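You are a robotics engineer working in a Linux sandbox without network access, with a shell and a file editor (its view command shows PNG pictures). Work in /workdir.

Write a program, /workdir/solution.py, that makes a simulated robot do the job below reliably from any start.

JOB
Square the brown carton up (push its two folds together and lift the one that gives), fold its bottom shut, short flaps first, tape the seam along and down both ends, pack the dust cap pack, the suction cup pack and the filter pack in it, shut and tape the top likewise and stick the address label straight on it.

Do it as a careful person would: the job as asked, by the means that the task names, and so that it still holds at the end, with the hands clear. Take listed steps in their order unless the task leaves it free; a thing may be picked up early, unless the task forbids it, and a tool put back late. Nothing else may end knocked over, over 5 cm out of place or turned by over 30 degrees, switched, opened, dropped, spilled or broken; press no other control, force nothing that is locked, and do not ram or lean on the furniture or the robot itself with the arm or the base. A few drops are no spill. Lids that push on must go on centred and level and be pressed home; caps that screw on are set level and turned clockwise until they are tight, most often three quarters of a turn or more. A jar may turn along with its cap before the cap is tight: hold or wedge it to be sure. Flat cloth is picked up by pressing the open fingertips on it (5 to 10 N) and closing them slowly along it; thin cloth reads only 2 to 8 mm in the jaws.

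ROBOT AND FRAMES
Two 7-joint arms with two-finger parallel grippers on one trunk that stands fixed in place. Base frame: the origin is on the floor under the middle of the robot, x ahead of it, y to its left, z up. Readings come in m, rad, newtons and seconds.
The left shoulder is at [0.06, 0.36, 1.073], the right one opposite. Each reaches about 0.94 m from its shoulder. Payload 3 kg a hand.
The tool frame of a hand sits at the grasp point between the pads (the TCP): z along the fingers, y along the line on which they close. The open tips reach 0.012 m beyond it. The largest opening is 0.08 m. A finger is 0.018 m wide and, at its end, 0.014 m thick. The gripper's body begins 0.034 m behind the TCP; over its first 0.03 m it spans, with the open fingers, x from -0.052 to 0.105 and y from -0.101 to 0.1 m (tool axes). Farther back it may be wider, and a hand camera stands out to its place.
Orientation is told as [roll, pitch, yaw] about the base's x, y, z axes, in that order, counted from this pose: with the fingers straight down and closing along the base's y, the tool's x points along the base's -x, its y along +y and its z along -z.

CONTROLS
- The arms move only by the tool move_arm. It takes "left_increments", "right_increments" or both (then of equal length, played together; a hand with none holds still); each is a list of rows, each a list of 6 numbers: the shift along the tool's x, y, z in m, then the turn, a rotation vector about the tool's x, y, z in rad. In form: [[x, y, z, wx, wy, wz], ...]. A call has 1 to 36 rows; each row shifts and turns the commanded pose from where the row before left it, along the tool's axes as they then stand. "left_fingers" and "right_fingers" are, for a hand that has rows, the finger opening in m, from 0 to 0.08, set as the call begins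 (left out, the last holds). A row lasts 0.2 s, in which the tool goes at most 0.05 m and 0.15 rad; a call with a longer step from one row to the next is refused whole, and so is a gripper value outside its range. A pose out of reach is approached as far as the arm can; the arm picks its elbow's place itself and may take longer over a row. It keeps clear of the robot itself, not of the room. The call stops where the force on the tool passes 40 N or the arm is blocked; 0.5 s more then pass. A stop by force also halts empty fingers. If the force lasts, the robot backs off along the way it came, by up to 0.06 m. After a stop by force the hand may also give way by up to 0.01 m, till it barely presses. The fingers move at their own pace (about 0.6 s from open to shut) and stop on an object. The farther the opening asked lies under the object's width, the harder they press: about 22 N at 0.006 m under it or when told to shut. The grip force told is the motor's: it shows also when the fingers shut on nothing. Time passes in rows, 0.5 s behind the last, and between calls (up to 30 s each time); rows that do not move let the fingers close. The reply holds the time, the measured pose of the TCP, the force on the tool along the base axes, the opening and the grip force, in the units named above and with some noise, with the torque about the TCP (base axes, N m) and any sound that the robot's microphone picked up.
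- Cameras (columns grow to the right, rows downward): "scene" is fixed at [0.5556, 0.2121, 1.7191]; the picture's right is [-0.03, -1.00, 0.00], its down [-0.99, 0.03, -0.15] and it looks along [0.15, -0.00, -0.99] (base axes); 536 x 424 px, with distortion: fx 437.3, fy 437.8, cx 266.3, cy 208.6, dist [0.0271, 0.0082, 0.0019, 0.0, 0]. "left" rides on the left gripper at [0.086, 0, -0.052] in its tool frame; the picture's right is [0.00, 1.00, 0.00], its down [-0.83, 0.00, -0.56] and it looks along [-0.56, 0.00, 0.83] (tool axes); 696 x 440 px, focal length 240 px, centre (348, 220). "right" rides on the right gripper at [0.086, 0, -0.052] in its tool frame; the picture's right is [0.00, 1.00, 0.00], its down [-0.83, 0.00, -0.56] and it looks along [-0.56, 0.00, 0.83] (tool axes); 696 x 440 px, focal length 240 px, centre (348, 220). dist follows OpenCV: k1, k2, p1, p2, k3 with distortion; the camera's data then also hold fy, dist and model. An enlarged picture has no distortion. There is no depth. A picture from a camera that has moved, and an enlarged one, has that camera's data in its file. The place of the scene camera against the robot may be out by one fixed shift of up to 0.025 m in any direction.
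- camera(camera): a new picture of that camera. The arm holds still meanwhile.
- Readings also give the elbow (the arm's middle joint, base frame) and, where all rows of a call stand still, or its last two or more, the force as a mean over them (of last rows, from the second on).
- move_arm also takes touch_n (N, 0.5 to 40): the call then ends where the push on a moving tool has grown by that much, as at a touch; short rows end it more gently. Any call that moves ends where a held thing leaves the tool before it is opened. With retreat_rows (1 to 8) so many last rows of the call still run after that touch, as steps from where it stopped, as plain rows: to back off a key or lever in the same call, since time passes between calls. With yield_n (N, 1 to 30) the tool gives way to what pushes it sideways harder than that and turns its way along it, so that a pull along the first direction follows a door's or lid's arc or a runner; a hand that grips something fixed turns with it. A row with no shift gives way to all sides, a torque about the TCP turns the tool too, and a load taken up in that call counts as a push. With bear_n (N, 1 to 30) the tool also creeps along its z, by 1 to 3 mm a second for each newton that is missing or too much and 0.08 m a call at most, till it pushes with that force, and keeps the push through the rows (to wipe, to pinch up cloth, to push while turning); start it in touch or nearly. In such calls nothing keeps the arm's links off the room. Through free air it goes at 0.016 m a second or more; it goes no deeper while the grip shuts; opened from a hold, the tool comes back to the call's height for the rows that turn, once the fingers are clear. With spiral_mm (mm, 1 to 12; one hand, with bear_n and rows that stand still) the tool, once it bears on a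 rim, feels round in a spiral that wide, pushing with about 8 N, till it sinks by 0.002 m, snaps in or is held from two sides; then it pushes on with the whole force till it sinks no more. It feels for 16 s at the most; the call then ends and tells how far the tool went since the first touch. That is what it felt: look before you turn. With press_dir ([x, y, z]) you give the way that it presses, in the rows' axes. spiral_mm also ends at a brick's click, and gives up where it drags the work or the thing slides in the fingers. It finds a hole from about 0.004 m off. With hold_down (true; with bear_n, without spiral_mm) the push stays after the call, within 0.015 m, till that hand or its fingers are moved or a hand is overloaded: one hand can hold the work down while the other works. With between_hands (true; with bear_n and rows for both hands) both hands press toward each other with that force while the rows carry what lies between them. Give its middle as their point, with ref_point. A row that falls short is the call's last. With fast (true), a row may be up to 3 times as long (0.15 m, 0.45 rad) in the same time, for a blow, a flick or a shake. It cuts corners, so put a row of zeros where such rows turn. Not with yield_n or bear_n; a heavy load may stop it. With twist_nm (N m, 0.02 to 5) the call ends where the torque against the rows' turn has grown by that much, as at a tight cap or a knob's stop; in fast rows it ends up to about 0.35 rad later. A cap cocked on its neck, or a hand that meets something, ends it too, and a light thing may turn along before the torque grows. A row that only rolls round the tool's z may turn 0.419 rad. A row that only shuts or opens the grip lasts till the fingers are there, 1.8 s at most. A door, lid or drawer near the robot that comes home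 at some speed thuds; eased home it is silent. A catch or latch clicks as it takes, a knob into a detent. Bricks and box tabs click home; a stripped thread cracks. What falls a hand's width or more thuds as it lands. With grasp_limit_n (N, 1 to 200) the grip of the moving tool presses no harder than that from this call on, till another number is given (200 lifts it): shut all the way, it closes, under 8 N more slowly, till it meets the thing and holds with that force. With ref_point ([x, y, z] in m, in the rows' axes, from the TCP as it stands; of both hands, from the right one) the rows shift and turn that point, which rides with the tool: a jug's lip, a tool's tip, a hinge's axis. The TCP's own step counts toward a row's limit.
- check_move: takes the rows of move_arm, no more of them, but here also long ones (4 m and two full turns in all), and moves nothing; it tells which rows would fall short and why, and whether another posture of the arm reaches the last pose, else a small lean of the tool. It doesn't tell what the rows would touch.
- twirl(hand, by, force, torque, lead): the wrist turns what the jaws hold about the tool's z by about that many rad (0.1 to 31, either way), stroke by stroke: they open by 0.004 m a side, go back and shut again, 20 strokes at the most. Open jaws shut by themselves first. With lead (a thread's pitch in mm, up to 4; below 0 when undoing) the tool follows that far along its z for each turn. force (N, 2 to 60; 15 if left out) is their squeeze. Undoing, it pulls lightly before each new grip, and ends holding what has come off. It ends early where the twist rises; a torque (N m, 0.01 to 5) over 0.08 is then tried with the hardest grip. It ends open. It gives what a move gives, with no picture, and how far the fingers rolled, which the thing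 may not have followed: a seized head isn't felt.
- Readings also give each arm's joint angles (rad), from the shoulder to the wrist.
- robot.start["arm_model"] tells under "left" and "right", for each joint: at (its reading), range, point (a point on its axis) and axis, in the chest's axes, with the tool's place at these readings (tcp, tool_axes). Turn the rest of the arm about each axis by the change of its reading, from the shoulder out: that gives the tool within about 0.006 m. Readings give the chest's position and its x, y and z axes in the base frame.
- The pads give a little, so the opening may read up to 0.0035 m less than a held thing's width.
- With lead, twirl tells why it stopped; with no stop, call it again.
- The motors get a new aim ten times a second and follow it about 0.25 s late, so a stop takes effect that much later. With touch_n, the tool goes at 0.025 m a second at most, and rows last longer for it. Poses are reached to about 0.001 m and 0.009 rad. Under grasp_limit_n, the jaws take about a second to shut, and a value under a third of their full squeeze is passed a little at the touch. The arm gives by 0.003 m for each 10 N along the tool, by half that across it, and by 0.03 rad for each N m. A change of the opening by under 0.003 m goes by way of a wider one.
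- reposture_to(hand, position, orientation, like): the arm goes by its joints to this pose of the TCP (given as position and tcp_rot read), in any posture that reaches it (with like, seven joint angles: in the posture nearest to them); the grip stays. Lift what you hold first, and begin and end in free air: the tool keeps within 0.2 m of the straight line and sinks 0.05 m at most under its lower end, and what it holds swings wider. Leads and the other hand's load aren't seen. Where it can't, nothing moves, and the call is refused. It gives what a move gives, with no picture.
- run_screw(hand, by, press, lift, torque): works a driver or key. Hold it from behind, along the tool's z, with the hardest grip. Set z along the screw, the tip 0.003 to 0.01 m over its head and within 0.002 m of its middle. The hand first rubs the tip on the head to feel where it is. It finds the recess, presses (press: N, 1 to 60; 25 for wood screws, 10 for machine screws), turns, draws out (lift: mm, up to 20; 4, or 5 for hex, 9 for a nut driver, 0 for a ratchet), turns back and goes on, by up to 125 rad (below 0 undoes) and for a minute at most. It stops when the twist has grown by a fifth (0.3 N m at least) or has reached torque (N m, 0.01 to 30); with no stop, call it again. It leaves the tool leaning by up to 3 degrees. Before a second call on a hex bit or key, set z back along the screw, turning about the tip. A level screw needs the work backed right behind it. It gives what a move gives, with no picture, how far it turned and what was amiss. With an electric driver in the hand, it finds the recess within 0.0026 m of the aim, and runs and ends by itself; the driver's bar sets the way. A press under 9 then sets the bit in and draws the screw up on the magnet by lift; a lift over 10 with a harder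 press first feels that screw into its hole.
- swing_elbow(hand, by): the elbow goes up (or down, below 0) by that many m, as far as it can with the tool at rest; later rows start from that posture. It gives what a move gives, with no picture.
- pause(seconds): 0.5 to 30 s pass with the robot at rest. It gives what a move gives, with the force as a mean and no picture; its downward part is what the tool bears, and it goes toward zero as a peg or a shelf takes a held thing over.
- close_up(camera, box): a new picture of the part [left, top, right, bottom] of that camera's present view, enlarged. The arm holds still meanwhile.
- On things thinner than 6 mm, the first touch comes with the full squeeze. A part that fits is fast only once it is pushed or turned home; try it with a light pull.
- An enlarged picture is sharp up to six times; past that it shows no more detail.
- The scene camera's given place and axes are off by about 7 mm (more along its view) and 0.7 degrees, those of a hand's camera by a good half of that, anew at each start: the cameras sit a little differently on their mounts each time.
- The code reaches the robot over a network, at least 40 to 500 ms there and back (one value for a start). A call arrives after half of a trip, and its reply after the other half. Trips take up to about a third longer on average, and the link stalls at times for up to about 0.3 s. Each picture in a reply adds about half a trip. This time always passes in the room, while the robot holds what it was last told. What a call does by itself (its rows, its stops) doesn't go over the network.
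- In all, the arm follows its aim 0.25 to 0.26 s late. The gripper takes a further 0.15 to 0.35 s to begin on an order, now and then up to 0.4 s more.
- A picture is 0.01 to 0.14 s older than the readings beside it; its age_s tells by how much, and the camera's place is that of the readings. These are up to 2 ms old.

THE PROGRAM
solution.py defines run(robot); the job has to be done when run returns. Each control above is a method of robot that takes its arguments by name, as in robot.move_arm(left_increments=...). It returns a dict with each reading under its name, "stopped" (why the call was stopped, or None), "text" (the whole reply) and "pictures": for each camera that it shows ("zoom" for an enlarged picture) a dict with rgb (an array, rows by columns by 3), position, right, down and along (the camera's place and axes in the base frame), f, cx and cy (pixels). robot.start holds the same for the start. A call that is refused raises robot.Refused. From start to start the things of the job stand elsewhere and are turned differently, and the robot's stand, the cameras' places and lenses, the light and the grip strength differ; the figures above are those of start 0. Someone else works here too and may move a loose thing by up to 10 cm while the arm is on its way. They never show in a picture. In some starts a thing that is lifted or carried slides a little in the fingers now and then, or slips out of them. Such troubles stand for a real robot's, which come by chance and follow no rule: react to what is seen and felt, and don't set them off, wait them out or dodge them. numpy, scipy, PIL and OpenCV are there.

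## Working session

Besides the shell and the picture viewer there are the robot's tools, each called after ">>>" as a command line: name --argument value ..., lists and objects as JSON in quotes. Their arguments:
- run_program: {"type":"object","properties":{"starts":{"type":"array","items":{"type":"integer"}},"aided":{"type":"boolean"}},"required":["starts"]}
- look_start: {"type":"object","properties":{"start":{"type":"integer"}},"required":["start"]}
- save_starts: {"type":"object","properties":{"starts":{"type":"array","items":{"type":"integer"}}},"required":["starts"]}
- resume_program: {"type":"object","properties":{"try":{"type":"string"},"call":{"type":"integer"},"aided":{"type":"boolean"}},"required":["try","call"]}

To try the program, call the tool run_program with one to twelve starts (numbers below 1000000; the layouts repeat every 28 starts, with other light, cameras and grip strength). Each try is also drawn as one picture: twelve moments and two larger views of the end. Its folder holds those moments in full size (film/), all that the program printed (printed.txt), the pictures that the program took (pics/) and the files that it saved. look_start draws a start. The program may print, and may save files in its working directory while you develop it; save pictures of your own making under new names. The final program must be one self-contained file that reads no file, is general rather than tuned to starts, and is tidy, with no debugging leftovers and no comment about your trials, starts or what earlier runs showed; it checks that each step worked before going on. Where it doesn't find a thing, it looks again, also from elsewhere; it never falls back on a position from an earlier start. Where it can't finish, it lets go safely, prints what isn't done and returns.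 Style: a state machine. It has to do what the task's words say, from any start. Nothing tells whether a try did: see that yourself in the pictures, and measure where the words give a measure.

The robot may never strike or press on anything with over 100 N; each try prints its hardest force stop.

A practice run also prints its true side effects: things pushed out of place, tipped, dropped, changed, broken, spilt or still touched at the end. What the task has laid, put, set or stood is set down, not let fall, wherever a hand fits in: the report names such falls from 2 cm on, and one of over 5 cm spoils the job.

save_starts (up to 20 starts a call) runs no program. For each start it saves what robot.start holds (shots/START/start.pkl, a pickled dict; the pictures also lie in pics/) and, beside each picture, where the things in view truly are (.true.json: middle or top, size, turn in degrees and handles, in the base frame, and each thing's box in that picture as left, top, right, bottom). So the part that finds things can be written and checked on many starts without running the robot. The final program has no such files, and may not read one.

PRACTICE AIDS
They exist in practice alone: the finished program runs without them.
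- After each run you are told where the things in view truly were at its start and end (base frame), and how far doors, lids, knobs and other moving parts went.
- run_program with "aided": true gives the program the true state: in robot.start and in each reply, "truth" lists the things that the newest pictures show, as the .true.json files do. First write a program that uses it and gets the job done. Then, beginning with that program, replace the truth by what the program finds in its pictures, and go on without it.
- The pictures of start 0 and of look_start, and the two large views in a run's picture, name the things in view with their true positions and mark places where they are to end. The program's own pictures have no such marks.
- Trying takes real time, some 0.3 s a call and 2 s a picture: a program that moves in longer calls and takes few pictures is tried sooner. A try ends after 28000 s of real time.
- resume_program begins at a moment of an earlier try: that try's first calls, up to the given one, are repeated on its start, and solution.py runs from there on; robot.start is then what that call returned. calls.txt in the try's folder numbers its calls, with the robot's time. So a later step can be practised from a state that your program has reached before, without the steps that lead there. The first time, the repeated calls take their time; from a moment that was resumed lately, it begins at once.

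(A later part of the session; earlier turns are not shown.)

```bash
cd /workdir; cat src/c1_tools.py; cat src/d0_packs.py
```

```text
# ---------------------------------------------------------------- handling the tape gun and the label

class Sticking(Handling):

    def find_gun(self, guess):
        def look(gun):
            above = within_reach('left', *gun_grasp(gun, 0.15))
            self.travel({'left': (level(above[0], 1.0), above[1])}, fingers=0.08)
            self.reposture('left', above, TAPING_POSTURE)
            return [self.view('left')]

        return self.track('tape gun', guess, look, gun_in, 0.4, ['left'])

    def gun_hold(self):
        """How the gun lies in the left hand now."""
        hold = handle_in(self.view('left'), self.pose('left'))
        require(hold and abs(self.gap('left') - HANDLE_WIDTH) < 0.006, 'the tape gun is not in the hand')
        return hold

    def grip_gun(self, gun, hold=GUN_HOLD):
        self.go('left', within_reach('left', *gun_grasp(gun, 0.045, hold)), fingers=0.042)
        require(not self.go('left', gun_grasp(gun, 0, hold), step=0.005, touch_n=8), 'something is in the way of the fingers')
        self.grip('left', 0.0, 8)
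        require(abs(self.gap('left') - HANDLE_WIDTH) < 0.005, 'the tape gun is not in the hand')

    def slide_gun(self, gun, by):
        self.grip_gun(gun, Hold())
        self.shift('left', by, step=0.01)
        self.grip('left', 0.042, 3)
        self.shift('left', 0.03 * Z - 0.01 * X)
        return Block(gun.middle + by, gun.yaw, GUN)

    def raise_gun(self, gun, carton):
        """Brings the gun upright beside the carton. It is never lifted level: so its weight would twist it in the fingers."""
        p, R = gun_grasp(gun)
        edge = level(gun.at(0, -0.062), TABLE)
        rolled = [(edge + turn @ (p - edge), turn @ R) for turn in (rot(gun.along, angle) for angle in sweep(0, 35, 5))]
        self.go('left', *rolled, (rolled[-1][0] + 0.03 * Z, None), step=0.01)
        beside = GUN_HOLD.placed(level(carton.at(0, 0.25), carton.middle[2] + 0.11), ROLLER,
                                 rot(carton.across, -10) @ axes(-carton.across, Z))
        way = [(level(p + share * (beside[0] - p), height), rot(heading(gun.yaw + axis), 38) @ R)
               for share, height, axis in ((0.1, 0.9, 0), (0.3, 0.98, -50), (0.5, 1.04, -100), (0.7, 1.08, -140))]
        self.go('left', *way, beside, turn=0.1)

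    def put_gun_down(self, place):
        self.go('left', within_reach('left', *gun_grasp(place, 0.22)), turn=0.1)
        hold = self.gun_hold()
        self.go('left', within_reach('left', *gun_grasp(place, 0.025, hold)))
        self.shift('left', -0.04 * Z, step=0.002, touch_n=6)
        self.grip('left', 0.042, 4)
        self.go('left', within_reach('left', *gun_grasp(place, 0.15, hold)), step=0.02)

    def lay_tape(self, carton, hold):
        """Runs the gun up the near wall, along the seam and down the far wall, and cuts the tape there.

        `hold` tells how the gun lies in the left hand. The right hand starts on the seam. The push on the
        walls suits the strength of the grip, as a harder one would lever the gun round in the fingers."""
        ahead, top, roller = carton.along, LONG_CREASE + CARD / 2, hold.point(ROLLER)
        push = float(np.clip(0.225 * self.reply['left_grip_force'], 4.8, 6))

        def gun(along, up, lean, across=0.0):
            return hold.placed(carton.at(along, across, top + up), ROLLER, rot(carton.across, lean) @ axes(-carton.across, Z))

        def where():
            offset = self.point('left', roller) - carton.at(up=top)
            return offset @ ahead, offset[2]

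        def roll(along, up, lean, normal, newtons, rows=0, **options):
            """Rolls on while pressing on a face; `normal` is 0 for the top and -90 or 90 for the walls."""
            self.go('left', gun(along, up, lean), step=0.004, turn=0.03, hold=rows, bear_n=newtons,
                    press=-Z * cos(normal) - ahead * sin(normal), **options)

        def round_edge(first, leans):
            for normal, lean in zip((first + 15, first + 45, first + 75), leans):
                along, up = where()
                roll(along + 0.0085 * cos(normal), up - 0.0085 * sin(normal), lean, normal, 5, 2)

        self.go('left', gun(0, 0.05, -10, 0.18), gun(-0.15, 0.04, -25), gun(-0.145, -0.052, -42), turn=0.1)
        self.go('left', gun(-0.128, -0.052, -42), step=0.003)
        roll(-0.128, -0.052, -42, -90, push, 14)
        near = where()[0]
        roll(near, -0.005, -42, -90, push)
        round_edge(-90, (-38, -28, -15))
        roll(-0.085, where()[1], -5, 0, 8, 4, hold_down=True)
        self.shift('right', 0.025 * Z, step=0.005)
        self.shift('right', -0.065 * carton.across, step=0.02)
        self.shift('right', -0.021 * Z, step=0.004)
        self.shift('right', 0 * Z, hold=8, bear_n=14, press=-Z, hold_down=True)
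        for along, lean in ((-0.03, 8), (0.04, 17), (near + 0.235, 37)):
            roll(along, where()[1], lean, 0, 7)
        round_edge(0, (47, 58, 70))
        self.heard = ''
        roll(where()[0], -0.03, 70, 90, push)
        roll(where()[0], -0.055, 70, 90, push)
        for lean in (48, 42, 37, 32, 27):
            roll(where()[0], -0.055, lean, 90, 4, 3)
            if 'snap' in self.heard:
                break
        self.go('left', gun(where()[0] + 0.025, -0.055, lean), step=0.005)
        self.go('left', gun(0.15, 0.06, 30), gun(0.05, 0.08, 0, 0.22), step=0.025)
        self.shift('right', 0.02 * Z, step=0.005)
        self.shift('right', 0.12 * Z - 0.1 * carton.across - 0.1 * X)

    def find_label(self, guess):
        def look(label):
            self.travel({'right': label_grasp(label, 0.04, 0.06)}, fingers=0.056)
            return [self.view('right')]

        return self.track('label', guess, look, label_in, 0.3, ['right'])

    def take_label(self, label):
        """Pinches the end that stands out from the feeder and peels the label off."""
        self.go('right', label_grasp(label, 0.04), fingers=0.056)
        self.go('right', label_grasp(label), step=0.008)
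        self.grip('right', 0.0, 7)
        for way in ([(0.03, 0.005)], [(0.06, 0.035), (0.09, 0.085)]):
            try:
                self.go('right', *[label_grasp(label, *place) for place in way], step=0.005)
            except Trouble as trouble:
                print('peel', trouble)

    def label_hold(self, carton):
        """How the label lies in the right hand, seen from above by the left one."""
        self.travel({'right': (carton.at(-0.074, -0.028, 0.172), axes(carton.along * cos(30) - Z * sin(30), -carton.across))})
        self.travel({'left': (carton.at(0.07, -0.028, 0.25), down(carton.yaw - 180))}, fingers=0.08)
        self.view('left')
        self.view('right')
        self.shift('left', 0.1 * carton.across)
        return Hold()

    def lay_label(self, carton, hold):
        """Sets the label's free end on the carton, lowers the rest, and lets go while the left hand holds it down."""
        top, side = LONG_CREASE + CARD / 2, -0.028

        def lowered(angle, pitch, up=0.0):
            point = carton.at(0.057 - 0.072 * cos(angle), side, top + 0.002 + 0.072 * sin(angle) + up)
            return hold.placed(point, vec(0, 0, 0.043), axes(carton.along * cos(pitch) - Z * sin(pitch), -carton.across))

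        def finger(along, up):
            R = side_axes('left', rot(Z, -20) @ carton.across, -Z, 48)
            return placed(carton.at(along, side + 0.005, top + up), LOWER_EDGE, R)

        def press(along, **options):
            self.go('left', finger(along, 0.02), finger(along, 0.004), step=0.015, fingers=0.002)
            self.shift('left', 0 * Z, hold=8, bear_n=8, press=-Z, **options)

        aside, R = finger(0.035, 0.025)
        self.travel({'left': (aside + 0.12 * carton.across, R)}, fingers=0.002)
        self.go('right', lowered(42, 30, 0.03))
        self.go('right', *[lowered(*at) for at in ((42, 30), (35, 33), (25, 40), (12, 47), (0, 52))], step=0.005)
        press(0.035, hold_down=True)
        self.grip('right', 0.012, 3)
        self.shift('right', -0.025 * self.pose('right')[1][:, 2], step=0.003)
        self.shift('right', 0.05 * Z - 0.1 * carton.along - 0.1 * carton.across)
        for along in (0.0, -0.038):
            self.shift('left', 0.015 * Z, step=0.005)
            press(along)
        self.shift('left', 0.02 * Z, step=0.005)


# ---------------------------------------------------------------- handling the packs

def pose_cost(hand, pose, opening, obstacles):
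    """Zero for a pose with room and reach to spare; None if the hand cannot take it."""
    reach = min(reach_left(hand, pose), reach_left(hand, (pose[0] + 0.05 * Z, pose[1])))
    if reach < 0.005:
        return None
    points = hand_points(pose, opening)
    room = min([points[:, 2].min() - TABLE] + [block.distance(points) for block in obstacles])
    return None if room < 0.005 else 150 * max(0, 0.013 - room) + 30 * max(0, 0.02 - reach)


def ranked(choices, cost_of):
    """The choices whose cost is not None, cheapest first."""
    rated = [(cost_of(choice), choice) for choice in choices]
    return [choice for cost, choice in sorted((r for r in rated if r[0] is not None), key=lambda r: r[0])]


class Grasp:
    """A grasp of a pack across its width, from above: pitched about the closing line, rolled about the pack's length."""

    def __init__(self, hand, flip, pitch=0, roll=0, slide=0.0):
        self.hand, self.flip, self.pitch, self.roll, self.slide = hand, flip, pitch, roll, slide
        self.effort = abs(pitch) / 30 + abs(roll) / 15 + abs(slide) / 0.04

    def opening(self, pack):
        return min(0.08, pack.size[1] + 0.018 + 0.0005 * abs(self.roll))

    def holding(self, pack):
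        """The tool's pose once the pack, at this place, lies true between the pads."""
        yaw, depth = pack.yaw + self.flip, 0.002 + 0.0003 * abs(self.roll) + 0.0001 * abs(self.pitch)
        p = pack.at(up=pack.size[2] / 2 - depth) - self.slide * heading(yaw)
        return p, rot(heading(yaw + 90), self.pitch) @ down(yaw)

    def aimed(self, pack):
        p, R = self.holding(pack)
        return p, rot(pack.along, self.roll) @ R

    def cost(self, pack, obstacles, setting_down=False):
        cost = pose_cost(self.hand, self.holding(pack) if setting_down else self.aimed(pack), self.opening(pack), obstacles)
        return None if cost is None else cost + self.effort


PLAIN_GRASPS = [Grasp(hand, flip) for hand in HANDS for flip in (0, 180)]
ALL_GRASPS = [Grasp(hand, flip, pitch, roll, slide) for hand in HANDS for flip in (0, 180)
              for pitch in (0, -12, 12, -24, 24) for roll in (0, -10, 10) for slide in (0, -0.02, 0.02)]

# Where each pack goes in the carton: the grasp's slide, the hand's place along the carton, and its roll toward the far end.
PLACES = {'dust cap pack': (0.015, 0.043, 36), 'suction cup pack': (0.0, -0.002, 0), 'filter pack': (0.0, -0.002, 0)}


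def shapes(name):
    """The pack's size when it lies flat, on its side and on its end."""
    length, width, height = PACKS[name]
    return (length, width, height), (length, height, width), (width, height, length)


class Packing(Sticking):

    def __init__(self, robot):
        super().__init__(robot)
        self.packs, self.packed, self.carried = {}, {}, None
        self.flat = self.carton = self.gun = self.label = None

    def spot_pack(self, name, views, area, sizes):
        """The pack in these views and how clearly it shows; the gun and the standing carton have like colours."""
        views = [view.near(view.open > 0, 0) for view in views]
        for view in views:
            for block in [self.gun] + ([self.carton.hull] if self.carton else []):
                view.hide(corners(block))
        pack, contrast, density = pack_in(views, name, area, sizes)
        return pack, min(contrast, 2 * density)

    def search_pack(self, name, sizes, seen=()):
        area = (self.table.near - 0.02, self.table.right - 0.05, self.table.near + 0.42, self.table.left)
        return self.search(name, lambda views: self.spot_pack(name, views, area, sizes), 0.17, seen=seen)

    def find_pack(self, name, hand):
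        before = self.packs[name]
        area = np.r_[before.middle[:2] - 0.13, before.middle[:2] + 0.13].clip(self.table.right - 0.05)
        pack, clearness = self.spot_pack(name, [self.view(hand)], area, [before.size])
        if clearness < 0.27:
            pack = self.search_pack(name, shapes(name))
        return Block(pack.middle, wrap(pack.yaw, before.yaw, 180), pack.size)

    def fixtures(self):
        return [Block(self.label.at(0.026), self.label.yaw, FEEDER), self.gun]

    def obstacles(self, but=None):
        others = [pack for name, pack in self.packs.items() if name != but]
        return others + self.fixtures() + [self.carton.hull if self.carton else self.flat]

    def in_the_way(self, pack):
        """Whether the pack lies where the carton and the hands will work, or out of reach behind that."""
        zones = [Block(self.spot + vec(0.02, 0.16, 0), 0, (0.3, 0.77, 0.04)), Block(self.spot + vec(0.3, 0.26, 0), 0, (0.3, 0.6, 0.04))]
        return min(zone.gap_to(pack) for zone in zones) < 0.003

    def free(self, pack, obstacles, room):
        outline = pack.outline()
        return (outline[:, 0].min() > self.table.near - 0.003 and self.table.right - 0.003 < outline[:, 1].min()
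                and outline[:, 1].max() < self.table.left and min(block.gap_to(pack) for block in obstacles) > room)

    def packing_grasp(self, name, pack):
        grasps = [Grasp('left', flip, slide=PLACES[name][0]) for flip in (0, 180)]
        return next(iter(ranked(grasps, lambda grasp: grasp.cost(pack, self.obstacles(name)))), None)

    def plan_move(self, name, parking):
        """A grasp of the pack and a place to set it down: out of the way if parking, else fit for the packing grasp."""
        pack, obstacles = self.packs[name], self.obstacles(name)
        grasps = ranked(ALL_GRASPS, lambda grasp: grasp.cost(pack, obstacles))[:20]

        def slot_cost(slot):
            if not self.free(slot, obstacles, 0.025) or parking and self.in_the_way(slot):
                return None
            grasp = self.packing_grasp(name, slot)
            if grasp is None:
                return 3 + slot.middle[0] if parking else None
            return grasp.cost(slot, obstacles) + slot.middle[0] + 0.5 * np.linalg.norm(slot.middle - self.spot)

        rows = np.r_[self.table.right + np.arange(0.025, 0.2, 0.015), self.spot[1] + np.arange(0.58, 0.75, 0.04)]
        slots = ranked([Block((x, y), yaw, pack.size) for x in self.table.near + np.arange(0.05, 0.32, 0.02) for y in rows
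                        for yaw in (0, 90, 180, 270)] if grasps else [], slot_cost)
        options = []
        for grasp in grasps:
            for slot in slots:
                cost = grasp.cost(slot, obstacles, True)
                if cost is not None and cost < grasp.effort + 0.3:
                    options.append((grasp.cost(pack, obstacles) + slot_cost(slot), grasp, slot))
                    break
        return min(options, key=lambda option: option[0])[1:] if options else None

    def plan_slide(self, name):
        """A fingertip pose on the pack, and a short slide after which the pack is easy to grasp."""
        pack, obstacles = self.packs[name], self.obstacles(name)

        def fingertip(hand, yaw, lean):
            return hand, placed(pack.at(up=pack.size[2] / 2 + 0.0002 * abs(lean)), TIP, rot(heading(yaw + 90), lean) @ down(yaw))

        def touch_cost(touch, shift=0 * Z):
            hand, (p, R) = touch
            cost = pose_cost(hand, (p + shift, R), 0.01, obstacles)
            return None if cost is None else cost + 1 + R[2, 2]

        touches = ranked([fingertip(hand, yaw, lean) for hand in HANDS for yaw in range(0, 360, 20) for lean in range(-40, 41, 10)],
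                         touch_cost)
        room = min(0.005, min(block.gap_to(pack) for block in obstacles) - 0.001)
        for length in (0.03, 0.05, 0.08, 0.11, 0.15):
            for angle in sorted(range(0, 360, 15), key=cos):
                shift = length * heading(angle)
                way = [Block(pack.middle + share * shift, pack.yaw, pack.size) for share in sweep(0, 1, 0.01 / length)]
                if all(self.free(place, obstacles, room) for place in way) and any(
                        (grasp.cost(way[-1], obstacles) or 0) < 0.1 and grasp.cost(way[-1], obstacles) is not None for grasp in PLAIN_GRASPS):
                    for touch in touches:
                        if None not in (touch_cost(touch, shift / 2), touch_cost(touch, shift)):
                            return *touch, shift
        return None

    def hover(self, name, hand, pose):
        """Looks at the pack from above the pose; tells whether it still lies where it was seen before."""
        before = self.packs[name]
        self.withdraw(*[other for other in HANDS if other != hand])
        self.travel({hand: (pose[0] + 0.14 * Z, pose[1])}, fingers=0.08)
        self.packs[name] = self.find_pack(name, hand)
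        pack = self.packs[name]
        return apart(pack, before) < 0.008 and abs(pack.yaw - before.yaw) < 8 and (pack.size == before.size).all()

    def lift(self, name, grasp):
        pack, hand = self.packs[name], grasp.hand
        p, R = grasp.aimed(pack)
        self.go(hand, (p + 0.045 * Z, R), fingers=grasp.opening(pack))
        self.carried = name, grasp
        require(not self.go(hand, (p, R), step=0.005, touch_n=8), 'something is in the way of the fingers')
        self.grip(hand, 0.0, 6)
        self.shift(hand, 0.07 * Z, step=0.015)
        require(self.holds_pack(), f'the {name} is not in the hand')

    def holds_pack(self):
        name, grasp = self.carried
        return abs(self.gap(grasp.hand) - self.packs[name].size[1]) < 0.008 and self.reply[grasp.hand + '_grip_force'] > 8

    def set_down(self, place):
        (name, grasp), height = self.carried, ABOVE_ALL if self.carton else TABLE + 0.17
        hand, (p, R) = grasp.hand, grasp.holding(place)
        self.go(hand, within_reach(hand, level(self.pose(hand)[0], height), self.pose(hand)[1]),
                within_reach(hand, level(p, height), R), (p + 0.05 * Z, R), (p + 0.02 * Z, R))
        self.go(hand, (p - 0.008 * Z, R), step=0.002, touch_n=3)
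        require(self.holds_pack(), f'the {name} is not in the hand')
        self.grip(hand, min(0.08, self.gap(hand) + 0.016), 4)
        self.packs[name], self.carried = place, None
        self.shift(hand, 0.05 * Z, step=0.02)

    def move_pack(self, name, parking):
        """Sets the pack down in a better place; tells whether there was a way to try."""
        plan = self.plan_move(name, parking)
        if plan and self.hover(name, plan[0].hand, plan[0].aimed(self.packs[name])):
            self.lift(name, plan[0])
            self.set_down(plan[1])
        return bool(plan)

    def slide_pack(self, name):
        """Draws the pack out of a tight place with a fingertip; tells whether there was a way to try."""
        plan, before = self.plan_slide(name), self.packs[name]
        if plan and self.hover(name, *plan[:2]):
            hand, (p, R), shift = plan
            pack = self.packs[name]
            self.go(hand, (p + pack.middle - before.middle + 0.015 * Z, R), fingers=0.01)
            self.shift(hand, -0.025 * Z, step=0.002, touch_n=2)
            self.shift(hand, 0 * Z, hold=3, bear_n=5, press=-Z)
            self.shift(hand, shift, step=0.006, bear_n=5, press=-Z)
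            self.shift(hand, 0.04 * Z, step=0.01)
            self.packs[name] = Block(pack.middle + shift, pack.yaw, pack.size)
        return bool(plan)

    def improve(self, names, parking):
        """One step toward a better place for one of these packs; failing that, a neighbour makes way.

        Tells whether there was a step to try."""
        neighbours = [other for other in self.packs if other not in names
                      and any(self.packs[other].gap_to(self.packs[name]) < 0.08 for name in names)]
        return any(any(self.move_pack(name, parking) for name in group) or any(map(self.slide_pack, group))
                   for group in (names, neighbours))
```

```bash
cd /workdir; cat src/e0_job.py
```

```text
# ---------------------------------------------------------------- the job

WORK_YAW = 32
STEPS = ('square the carton', 'shut and tape the bottom', 'pack the three packs', 'shut and tape the top', 'stick the label on')

# The state in which to go on after a setback, where it is not the same again.
AFTER_SETBACK = {'square_carton': 'check_square', 'check_square': 'align_carton', 'shut': 'shut_again', 'tape': 'shut_again',
                 'check_tape': 'shut_again'}


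class Job(Packing):
    """A state machine: each state is a method that does one step, checks it and returns the name of the next."""

    def __init__(self, robot):
        super().__init__(robot)
        self.steps_done, self.spot, self.gun_home, self.gun_in_hand = 0, None, None, False

    def run(self):
        state, visits, setbacks = 'survey', Counter(), Counter()
        while state:
            try:
                visits[state] += 1
                require(visits[state] < 30, 'it gets no further')
                state = getattr(self, state)()
            except Trouble as trouble:
                print(f'{state}: {trouble}')
                setbacks[state] += 1
                state = AFTER_SETBACK.get(state, state) if self.recover() and setbacks[state] < 4 else None
        if self.steps_done < len(STEPS):
            print('Not done:', ', '.join(STEPS[self.steps_done:]))

    def recover(self):
        """Puts down what is held, lifts the hands clear and looks for a pack that was lost; tells whether that worked."""
        for _ in range(3):
            try:
                self.let_go()
                if self.carried:
                    self.find_lost_pack(self.carried[0])
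                return True
            except Trouble as trouble:
                print(f'recovering: {trouble}')
        return False

    def let_go(self):
        if self.gun_in_hand and self.gap('left') > 0.012:
            self.shift('left', max(0.02, 1.02 - self.point('left', ROLLER)[2]) * Z, step=0.02)
            self.put_gun_down(self.gun)
        self.gun_in_hand = False
        if self.carried and self.holds_pack():
            self.set_down(self.packs[self.carried[0]])
        for hand in HANDS:
            p, R = self.pose(hand)
            if p[2] < ABOVE_ALL - 0.01:
                self.go(hand, within_reach(hand, p - 0.015 * R[:, 2] + 0.02 * Z, R), step=0.005, fingers=min(0.08, self.gap(hand) + 0.012))
        self.withdraw(*HANDS)

    def find_lost_pack(self, name):
        if self.carton and self.packs_in_carton(name):
            self.packed[name] = self.packs.pop(name)
        else:
            self.packs[name] = self.search_pack(name, shapes(name))
        self.carried = None

    # ------------------------------------------------------------ parts of several states

    def bring(self, spot, yaw):
        """Looks for the carton and sets it on the spot, if it is not there."""
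        for _ in range(3):
            self.carton = self.find_carton(self.carton)
            goal = Carton(spot, yaw, self.carton.stance)
            if apart(self.carton, goal) < 0.02 and abs(self.carton.yaw - yaw) < 5:
                return
            low = self.carton.middle[2] < TABLE + 0.1
            self.carry(self.carton, goal, 0, (-0.03, 0.038 if low else 0))
            self.carton = goal
        raise Trouble('the carton does not stay on its spot')

    def tip(self, stance, grip=(0, 0)):
        goal = Carton(self.spot, 0, stance)
        self.carry(self.carton, goal, 90, grip)
        self.carton = goal

    def packs_in_carton(self, name):
        """Whether the pack's colour shows on the carton's floor."""
        self.travel({'left': (level(self.carton.at(0, 0.12), 1.07), side_axes('left', self.carton.across, -Z, 90))}, fingers=0.08)
        view = self.view('left')
        floor = grid((0, 0, 0), (0.09, 0.05, 0), (0.004, 0.004, 1)) @ self.carton.axes.T + self.carton.middle
        colours = sample(view.colour, view.pixels(floor))
        return np.mean(likeness(name, colours) * (colours[:, 0] > 4)) > 0.03

    # ------------------------------------------------------------ states

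    def survey(self):
        self.overview(OVERVIEWS[0])
        for hand in HANDS:
            self.calibrate(hand)
        views = self.overview(OVERVIEWS[0])
        self.find_table(views)
        near, right, left = self.table
        self.spot = vec(near + 0.095, 0.19 - 0.8 * max(0, near - 0.53), 0)
        middle = vec(near + 0.22, (right + left) / 2, 0)
        self.flat = self.search('flat carton', lambda views: flat_in(views, Block(middle - 0.07 * X - 0.1 * Y, -90, FLAT), (0.15, 0.24, 60)),
                                0.14, seen=views)
        self.gun = self.search('tape gun', lambda views: gun_in(views[:1], Block(middle + 0.25 * Y, 0, GUN), (0.18, 0.27, 60)),
                               0.35, seen=views)
        self.label = self.search('label', lambda views: label_in(views[1:], Block(middle - 0.35 * Y, 0, LABEL), (0.18, 0.27, 56)),
                                 0.3, seen=views)
        views = views[1:] + self.overview(OVERVIEWS[1])
        self.packs = {name: self.search_pack(name, [size], views) for name, size in PACKS.items()}
        return 'align_carton'

    def align_carton(self):
        """Slides the flat carton to where both hands reach its folds; packs on that way are moved first."""
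        self.carton = None
        goal = Block(self.spot + vec(0.005, 0.1, 0), -90, FLAT)
        way = sliding_way(self.flat, goal, self.fixtures(), self.packs.values())
        blocking = [name for name, pack in self.packs.items() if min(place.gap_to(pack) for place in way[1:]) < 0.005]
        if blocking and self.improve(blocking, True):
            return 'align_carton'
        self.withdraw('right')
        self.flat = self.find_flat(self.flat)
        if apart(self.flat, goal) < 0.012 and abs(self.flat.yaw - goal.yaw) < 4:
            return 'clear_packs'
        if apart(self.flat, way[0]) < 0.012:
            self.drag(sliding_way(self.flat, goal, self.fixtures(), self.packs.values()))
            self.flat = self.find_flat(goal)
        return 'align_carton'

    def clear_packs(self):
        waiting = [name for name, pack in self.packs.items() if self.in_the_way(pack)]
        if waiting:
            require(self.improve(waiting, True), f'the {waiting[0]} cannot be moved out of the way')
            return 'clear_packs'
        self.withdraw('right')
        before, self.flat = self.flat, self.find_flat(self.flat)
        return 'square_carton' if apart(before, self.flat) < 0.01 else 'align_carton'

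    def square_carton(self):
        self.push_open(self.flat)
        self.bend_walls(self.flat, 132)
        return 'check_square'

    def check_square(self):
        self.carton = self.find_carton(Carton(self.flat.at(0.095), self.flat.yaw + 90, TUBE))
        require(abs(self.carton.skew) < 12, 'the carton does not stay square')
        self.steps_done = 1
        return 'upend_carton'

    def upend_carton(self):
        self.tip(UPENDED)
        return 'turn_to_work'

    def turn_to_work(self):
        self.bring(self.spot, WORK_YAW)
        return 'shut' if self.packs and self.carton.stance is UPENDED else 'make_room' if self.packs else 'shut'

    def shut(self):
        carton, top = self.carton, not self.packs
        self.carton = Carton(carton.middle, carton.yaw, UPRIGHT_SHUT if top else UPENDED_SHUT)
        self.fold_short_flaps(carton)
        self.cover_short_flaps(carton)
        self.fold_long_flaps(carton, -48 if top else 0)
        return 'tape'

    def shut_again(self):
        """Presses down long flaps that have sprung up part of the way."""
        self.bring(self.spot, WORK_YAW)
        self.go('right', *[on_long_flap('right', self.carton, 30, reach, 0.02, 50) for reach in (0.13, FLAP)], fingers=0.002)
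        self.fold_long_flaps(self.carton, 10)
        return 'tape'

    def tape(self):
        self.carton = self.find_carton(self.carton, ['left'])
        for _ in range(3):
            self.gun = self.find_gun(self.gun)
            self.gun_home = self.gun_home or self.gun
            nearer = within_reach('left', *gun_grasp(self.gun))[0] - gun_grasp(self.gun)[0]
            if np.linalg.norm(nearer) > 0.006:
                self.gun = self.find_gun(self.slide_gun(self.gun, nearer))
            self.grip_gun(self.gun)
            self.gun_in_hand = True
            self.raise_gun(self.gun, self.carton)
            hold = self.gun_hold()
            slipped = abs(hold.angle - GUN_HOLD.angle), np.linalg.norm(hold.slide)
            usable = slipped[0] < 9 and slipped[1] < 0.012
            if usable:
                self.lay_tape(self.carton, GUN_HOLD if slipped[0] < 1.5 and slipped[1] < 0.003 else hold)
            self.put_gun_down(self.gun)
            self.gun_in_hand = False
            if usable:
                return 'check_tape'
        raise Trouble('the tape gun keeps slipping')

    def check_tape(self):
        self.carton = self.find_carton(self.carton)
        missing = self.missing_tape(self.carton)
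        print('no tape shows on the ' + ' and the '.join(missing)) if missing else None
        self.steps_done += 1
        return 'turn_on_end' if self.packs else 'take_label_off'

    def turn_on_end(self):
        self.bring(self.spot, 0)
        self.tip(ON_END)
        return 'turn_upright'

    def turn_upright(self):
        self.carton = self.find_carton(self.carton)
        self.tip(UPRIGHT, (-0.036, 0))
        return 'turn_to_work'

    def make_room(self):
        carton, self.carton = self.carton, Carton(self.carton.middle, self.carton.yaw, UPRIGHT_WIDE)
        self.open_left_flap(carton)
        return 'pack'

    def pack(self):
        self.carton = self.find_carton(self.carton)
        if not self.packs:
            self.steps_done = 3
            return 'turn_to_work'
        name = next(iter(self.packs))
        grasp = self.packing_grasp(name, self.packs[name])
        if grasp is None:
            require(self.improve([name], False), f'the {name} cannot be reached')
        elif self.hover(name, 'left', grasp.aimed(self.packs[name])):
            self.lift(name, grasp)
            _, along, roll = PLACES[name]
            below = self.packed['suction cup pack'].size[2] if name == 'filter pack' else 0
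            self.lower_into(self.carton, along, roll, TABLE + 0.009 + below + self.packs[name].size[2] + 0.0003 * roll)
            require(self.packs_in_carton(name), f'the {name} does not show in the carton')
            self.packed[name], self.carried = self.packs.pop(name), None
        return 'pack'

    def take_label_off(self):
        hand = np.vstack([hand_points(label_grasp(self.label, back), 0.056) for back in (0, 0.04)])
        spots = [self.spot + shift * Y for shift in np.arange(0, 0.1, 0.02)]
        self.bring(max(spots, key=lambda spot: min(0.025, Carton(spot, WORK_YAW, UPRIGHT_SHUT).hull.distance(hand))), WORK_YAW)
        self.withdraw('left')
        self.label = self.find_label(self.label)
        self.take_label(self.label)
        return 'stick_label'

    def stick_label(self):
        self.lay_label(self.carton, self.label_hold(self.carton))
        self.carton = self.find_carton(self.carton)
        self.steps_done = 5
        return 'finish'

    def finish(self):
        self.withdraw(*HANDS)
        return None


def run(robot):
    Job(robot).run()
```

```bash
cd /workdir; cat src/b2_edges.py; cat src/b4_sight.py
```

```text
# ---------------------------------------------------------------- fitting edges to pictures

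# Colours are told on a log scale: lightness, red over green, green over blue.
COLOUR_AXES = np.array([[1 / 3, 1 / 3, 1 / 3], [1.5, -1.5, 0], [0, 1.5, -1.5]], np.float32)
ANY, LIGHTER, DARKER, REDDER, YELLOWER = np.zeros(3), X, -X, Y, Z
CAMERA = vec(0.086, 0, -0.052)
CAMERA_AXES = np.column_stack([Y, vec(-0.827, 0, -0.5625), vec(-0.5625, 0, 0.827)])
PICTURE = vec(696, 440)
TABLE_TOP = TABLE * Z, np.eye(3)


def sample(image, pixels):
    """The image's values at these places; zero beyond its border."""
    places = pixels.reshape(-1, 1, 2).astype(np.float32)
    values = [cv2.remap(image, places[i:i + 32000], None, cv2.INTER_LINEAR) for i in range(0, len(places), 32000)]
    return np.concatenate(values).reshape(pixels.shape[:-1] + image.shape[2:])


class View:
    """A hand camera's picture."""

    def __init__(self, rgb, position, axes, focal, centre):
        self.rgb, self.position, self.axes, self.focal, self.centre = rgb, position, axes, focal, centre
        self.colour = np.log(rgb.astype(np.float32) + 12) @ COLOUR_AXES.T
        self.open = np.ones(rgb.shape[:2], np.float32)
        self._slopes = {}

    def pixels(self, points):
        local = (points - self.position) @ self.axes
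        return self.focal * local[..., :2] / np.maximum(local[..., 2:], 1e-3) + self.centre

    def hide(self, points):
        """Leaves out of account what lies behind the hull of these points."""
        points = points[(points - self.position) @ self.axes[:, 2] > 0.02]
        if len(points) > 2:
            cv2.fillConvexPoly(self.open, cv2.convexHull(self.pixels(points).astype(np.int32)), 0)
            self._slopes = {}

    def near(self, mask, pixels):
        """The same view, of which only the surroundings of the mask count."""
        view = copy.copy(self)
        view.open, view._slopes = self.open * (cv2.distanceTransform(np.uint8(~mask), cv2.DIST_L2, 3) <= pixels), {}
        return view

    def slopes(self, blur):
        """The change of colour along the rows and down the columns, scaled so that a step shows by its height."""
        blur = 2 ** (round(2 * math.log2(max(blur, 1))) / 2)
        if blur not in self._slopes:
            smooth = cv2.GaussianBlur(self.colour, (0, 0), blur)
            self._slopes[blur] = [np.gradient(smooth, axis=axis) * self.open[..., None] * (2.5 * blur) for axis in (1, 0)]
        return self._slopes[blur]

    def contrast(self, edges, blur):
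        """How clearly each edge shows when the picture is blurred by that many metres, from -1 to 1."""
        start, end, tint, face, other_face = np.moveaxis(edges, -2, 0)
        first, last, sight = self.pixels(start), self.pixels(end), self.position - start
        pixels = first[..., None, :] + (last - first)[..., None, :] * (np.arange(0.5, 6)[:, None] / 6)
        run = (last - first) / (np.linalg.norm(last - first, axis=-1, keepdims=True) + 1)
        depth = max(0.05, -np.mean(sight @ self.axes[:, 2]))
        right, below = (sample(slope, pixels).mean(axis=-2) for slope in self.slopes(blur * self.focal / depth))
        step = right * run[..., 1:] - below * run[..., :1]
        step = np.where(tint.any(axis=-1), (step * tint).sum(axis=-1), np.linalg.norm(step, axis=-1))
        return step / (abs(step) + 0.25) * (np.maximum((face * sight).sum(axis=-1), (other_face * sight).sum(axis=-1)) > 0)


def edge(start, end, tint=ANY, faces=(Z, Z), piece=1.0):
    """A straight edge between two faces, cut into pieces. Its left side has this tint compared with its right."""
    marks = np.linspace(start, end, math.ceil(np.linalg.norm(np.subtract(end, start)) / piece) + 1)
    return np.array([(a, b, tint, *faces) for a, b in zip(marks, marks[1:])], float)


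def ring(points, tint, **options):
    """The edges of a flat patch whose corners are given anticlockwise."""
    return np.vstack([edge(a, b, tint, **options) for a, b in zip(points, np.roll(points, -1, axis=0))])


def rectangle(along, across, height):
    return [(along[i], across[j], height) for i, j in ((0, 0), (1, 0), (1, 1), (0, 1))]


def box_edges(size, piece=1.0):
    half, edges = vec(*size) / 2, []
    for run, first, second in ((X, Y, Z), (Y, Z, X), (Z, X, Y)):
        for faces in ((a * first, b * second) for a in (-1, 1) for b in (-1, 1)):
            middle = (faces[0] + faces[1] + Z) * half
            edges.append(edge(middle - run * half, middle + run * half, ANY, faces, piece))
    return np.vstack(edges)


def posed(edges, places, frame=TABLE_TOP):
    """The edges in the base frame for each place (x, y, yaw) in the plane of the frame."""
    turns = frame[1] @ Rotation.from_euler('z', places[:, 2:3], degrees=True).as_matrix()
    moved = (edges.reshape(-1, 5 * edges.shape[-3], 3) @ turns.transpose(0, 2, 1)).reshape(len(places), -1, 5, 3)
    moved[:, :, :2] += (frame[0] + places[:, :2] @ frame[1].T[:2])[:, None, None]
    moved[:, :, 2] = edges[..., 2, :]
    return moved


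def grid(middle, spans, steps):
    ranges = [m + step * np.arange(-round(span / step), round(span / step) + 1) for m, span, step in zip(middle, spans, steps)]
    return np.stack(np.meshgrid(*ranges), axis=-1).reshape(-1, len(ranges))


def rate(views, edges_at, places, blur):
    """The mean contrast of the edges at each of the places."""
    batches = map(edges_at, np.array_split(places, len(places) // 1000 + 1))
    return np.concatenate([np.mean([view.contrast(edges, blur).mean(axis=1) for view in views], axis=0) for edges in batches])


def candidates(views, edges_at, middle, spans, steps, count=12):
    """The best places of a grid that lie apart from each other."""
    places, best = grid(middle, spans, steps), []
    scores = rate(views, edges_at, places, 0.55 * steps[0])
    for _ in range(count):
        best.append(places[scores.argmax()])
        scores[(abs(places - best[-1]) < 1.5 * vec(*steps)).all(axis=1)] = -1
    return np.array(best)


def refine(views, edges_at, places, steps, least_blur=0.0):
    """Climbs from these places in ever finer steps; returns the best place and its mean contrast."""
    steps = vec(*steps)
    while steps[0] > 0.0003:
        steps = steps / 1.6
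        for _ in range(2):
            tried = places[:, None] + grid(0 * steps, steps, steps)
            blur = max(least_blur, 0.8 * steps[0])
            scores = rate(views, edges_at, tried.reshape(-1, len(steps)), blur).reshape(len(places), -1)
            places, scores = tried[np.arange(len(places)), scores.argmax(axis=1)], scores.max(axis=1)
        places = places[np.argsort(-scores)[:max(3, len(places) // 2)]]
    return places[0], scores.max()


def locate(views, edges, middle, spans, steps, least_blur=0.0, frame=TABLE_TOP):
    """The place (x, y, yaw) within the spans at which the edges fit best, and their mean contrast there."""
    def edges_at(places):
        return posed(edges, places, frame)

    return refine(views, edges_at, candidates(views, edges_at, middle, spans, steps), steps, least_blur)


# ---------------------------------------------------------------- looking

# Places (x, y, z, yaw) from which the hands see the whole table.
OVERVIEWS = ({'left': (0.6, 0.47, 1.08, 0), 'right': (0.6, 0.03, 1.08, 0)},
             {'left': (0.72, 0.33, 1.08, -80), 'right': (0.66, -0.16, 1.08, 60)},
             {'left': (0.62, 0.68, 1.1, -20), 'right': (0.66, 0.05, 1.1, 165)})
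NEAR = (0.11, 0.11, 30)
FINGER = ((-0.002, 0.014), (0.017, 0.014), (-0.002, -0.008), (0.04, -0.034), (0.01, -0.034))


def side_axes(hand, across, toward, slant):
    """A hand at its side of the carton, pointing along `toward` and inward, its camera outside."""
    outward = SIDE[hand] * across
    return axes(toward * sin(slant) - outward * cos(slant), outward)


def apart(one, other):
    return np.linalg.norm((one.middle - other.middle)[:2])


class Sight(Arms):

    def __init__(self, robot):
        super().__init__(robot)
        self.mount = {hand: np.zeros(4) for hand in HANDS}
        self.wood = {hand: np.zeros(3, np.float32) for hand in HANDS}
        self.table = None

    def view(self, hand, hide_fingers=True):
        """A new picture from that hand, with colours told against the table's and the hands left out."""
        picture = self.call('camera', camera=hand)['pictures'][hand]
        p, R = self.pose(hand)
        view = View(picture['rgb'], vec(*picture['position']) + R @ self.mount[hand][:3],
                    np.column_stack([picture[key] for key in ('right', 'down', 'along')]) @ rot(Z, self.mount[hand][3]),
                    picture['f'], vec(picture['cx'], picture['cy']))
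        view.colour -= self.wood[hand]
        for side in (-1, 1) if hide_fingers else ():
            view.hide(p + np.array([(x, side * (self.gap(hand) / 2 + y), z) for x in (-0.013, 0.013) for y, z in FINGER]) @ R.T)
        other = HANDS[hand == 'left']
        for part in np.split(hand_points(self.pose(other), self.gap(other)), [len(BODY)]):
            view.hide(part)
        return view

    def overview(self, places, hands=HANDS):
        self.travel({hand: (vec(*places[hand][:3]), down(places[hand][3])) for hand in hands}, fingers=0.08)
        return [self.view(hand) for hand in hands]

    def calibrate(self, hand):
        """Measures how that hand's camera sits on it."""
        self.mount[hand] = np.zeros(4)
        for places in OVERVIEWS:
            self.travel({hand: (vec(*places[hand][:3]), down(places[hand][3]))}, fingers=0.08)
            error = mount_error(self.view(hand, False), self.pose(hand))
            if error is not None:
                self.mount[hand] = error
                return
        raise Trouble(f'the {hand} camera does not show its fingers')

    def search(self, what, fit, least, hands=HANDS, seen=()):
        """Tries the views at hand, then looks over the table from one side after another, until the fit is good."""
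        for places in (None,) * bool(seen) + OVERVIEWS:
            found, contrast = fit(self.overview(places, hands) if places else seen)
            if contrast > least:
                return found
        raise Trouble(f'the {what} is not to be seen')

    def track(self, what, guess, look, fit, least, hands=HANDS):
        """Looks at a thing from near; follows it if it has been moved, and searches for it if it is gone."""
        for _ in range(4):
            found, contrast = fit(look(guess), guess, NEAR)
            if contrast < least:
                found = self.search(what, lambda views: fit(views, guess, (0.17, 0.22, 50)), 0.7 * least, hands)
            elif apart(found, guess) < 0.04 and abs(found.yaw - guess.yaw) < 15:
                return found
            guess = found
        raise Trouble(f'the {what} is not to be seen clearly')

    def find_table(self, views):
        def fit(views):
            return locate(views, TABLE_EDGES, (0.55, -0.18, 0), (0.15, 0.15, 0), (0.01, 0.01, 1), 0.003)

        near, right, _ = self.search('table', fit, 0.12, seen=views)
        self.table = Table(near, right, right + TABLE_LENGTH)
        points = grid((near + 0.18, right + 0.5, TABLE), (0.15, 0.45, 0), (0.01, 0.01, 1))
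        for hand, view in zip(HANDS, views):
            pixels = view.pixels(points)
            wood = np.median(sample(view.colour, pixels)[sample(view.open, pixels) > 0.99], axis=0) * np.float32([0, 1, 1])
            self.wood[hand] += wood
            view.colour -= wood

    def find_flat(self, guess):
        def look(flat):
            self.travel({'left': (level(flat.middle - 0.1 * X, 1.02), down())}, fingers=0.08)
            return [self.view('left')]

        return self.track('flat carton', guess, look, flat_in, 0.2)

    def look_at(self, carton, hands=HANDS):
        self.travel({hand: (level(carton.hull.at(0, SIDE[hand] * 0.12), TABLE + carton.size[2] + 0.16),
                            side_axes(hand, carton.across, -Z, 90)) for hand in hands}, fingers=0.08)
        return [self.view(hand) for hand in hands]

    def find_carton(self, guess, hands=HANDS):
        return self.track('carton', guess, lambda carton: self.look_at(carton, hands), carton_in, 0.17, hands)

    def missing_tape(self, carton):
        """The names of the faces on which the tape does not show all along."""
        top, missing = carton.at(up=LONG_CREASE + CARD / 2), []
        views = self.look_at(carton)
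        if not all(tape_shows(views, top + along * carton.along, carton.across) for along in np.linspace(-0.1, 0.1, 9)):
            missing.append('seam')
        self.withdraw('right')
        for name, way in (('near end', -1), ('far end', 1)):
            self.travel({'left': (level(carton.at(way * 0.13), top[2] + 0.06), down(carton.yaw - 90 - way * 90))})
            views = [self.view('left')]
            if not all(tape_shows(views, top + way * (LONG + CARD) / 2 * carton.along - depth * Z, carton.across) for depth in (0.015, 0.035)):
                missing.append(name)
        return missing
```

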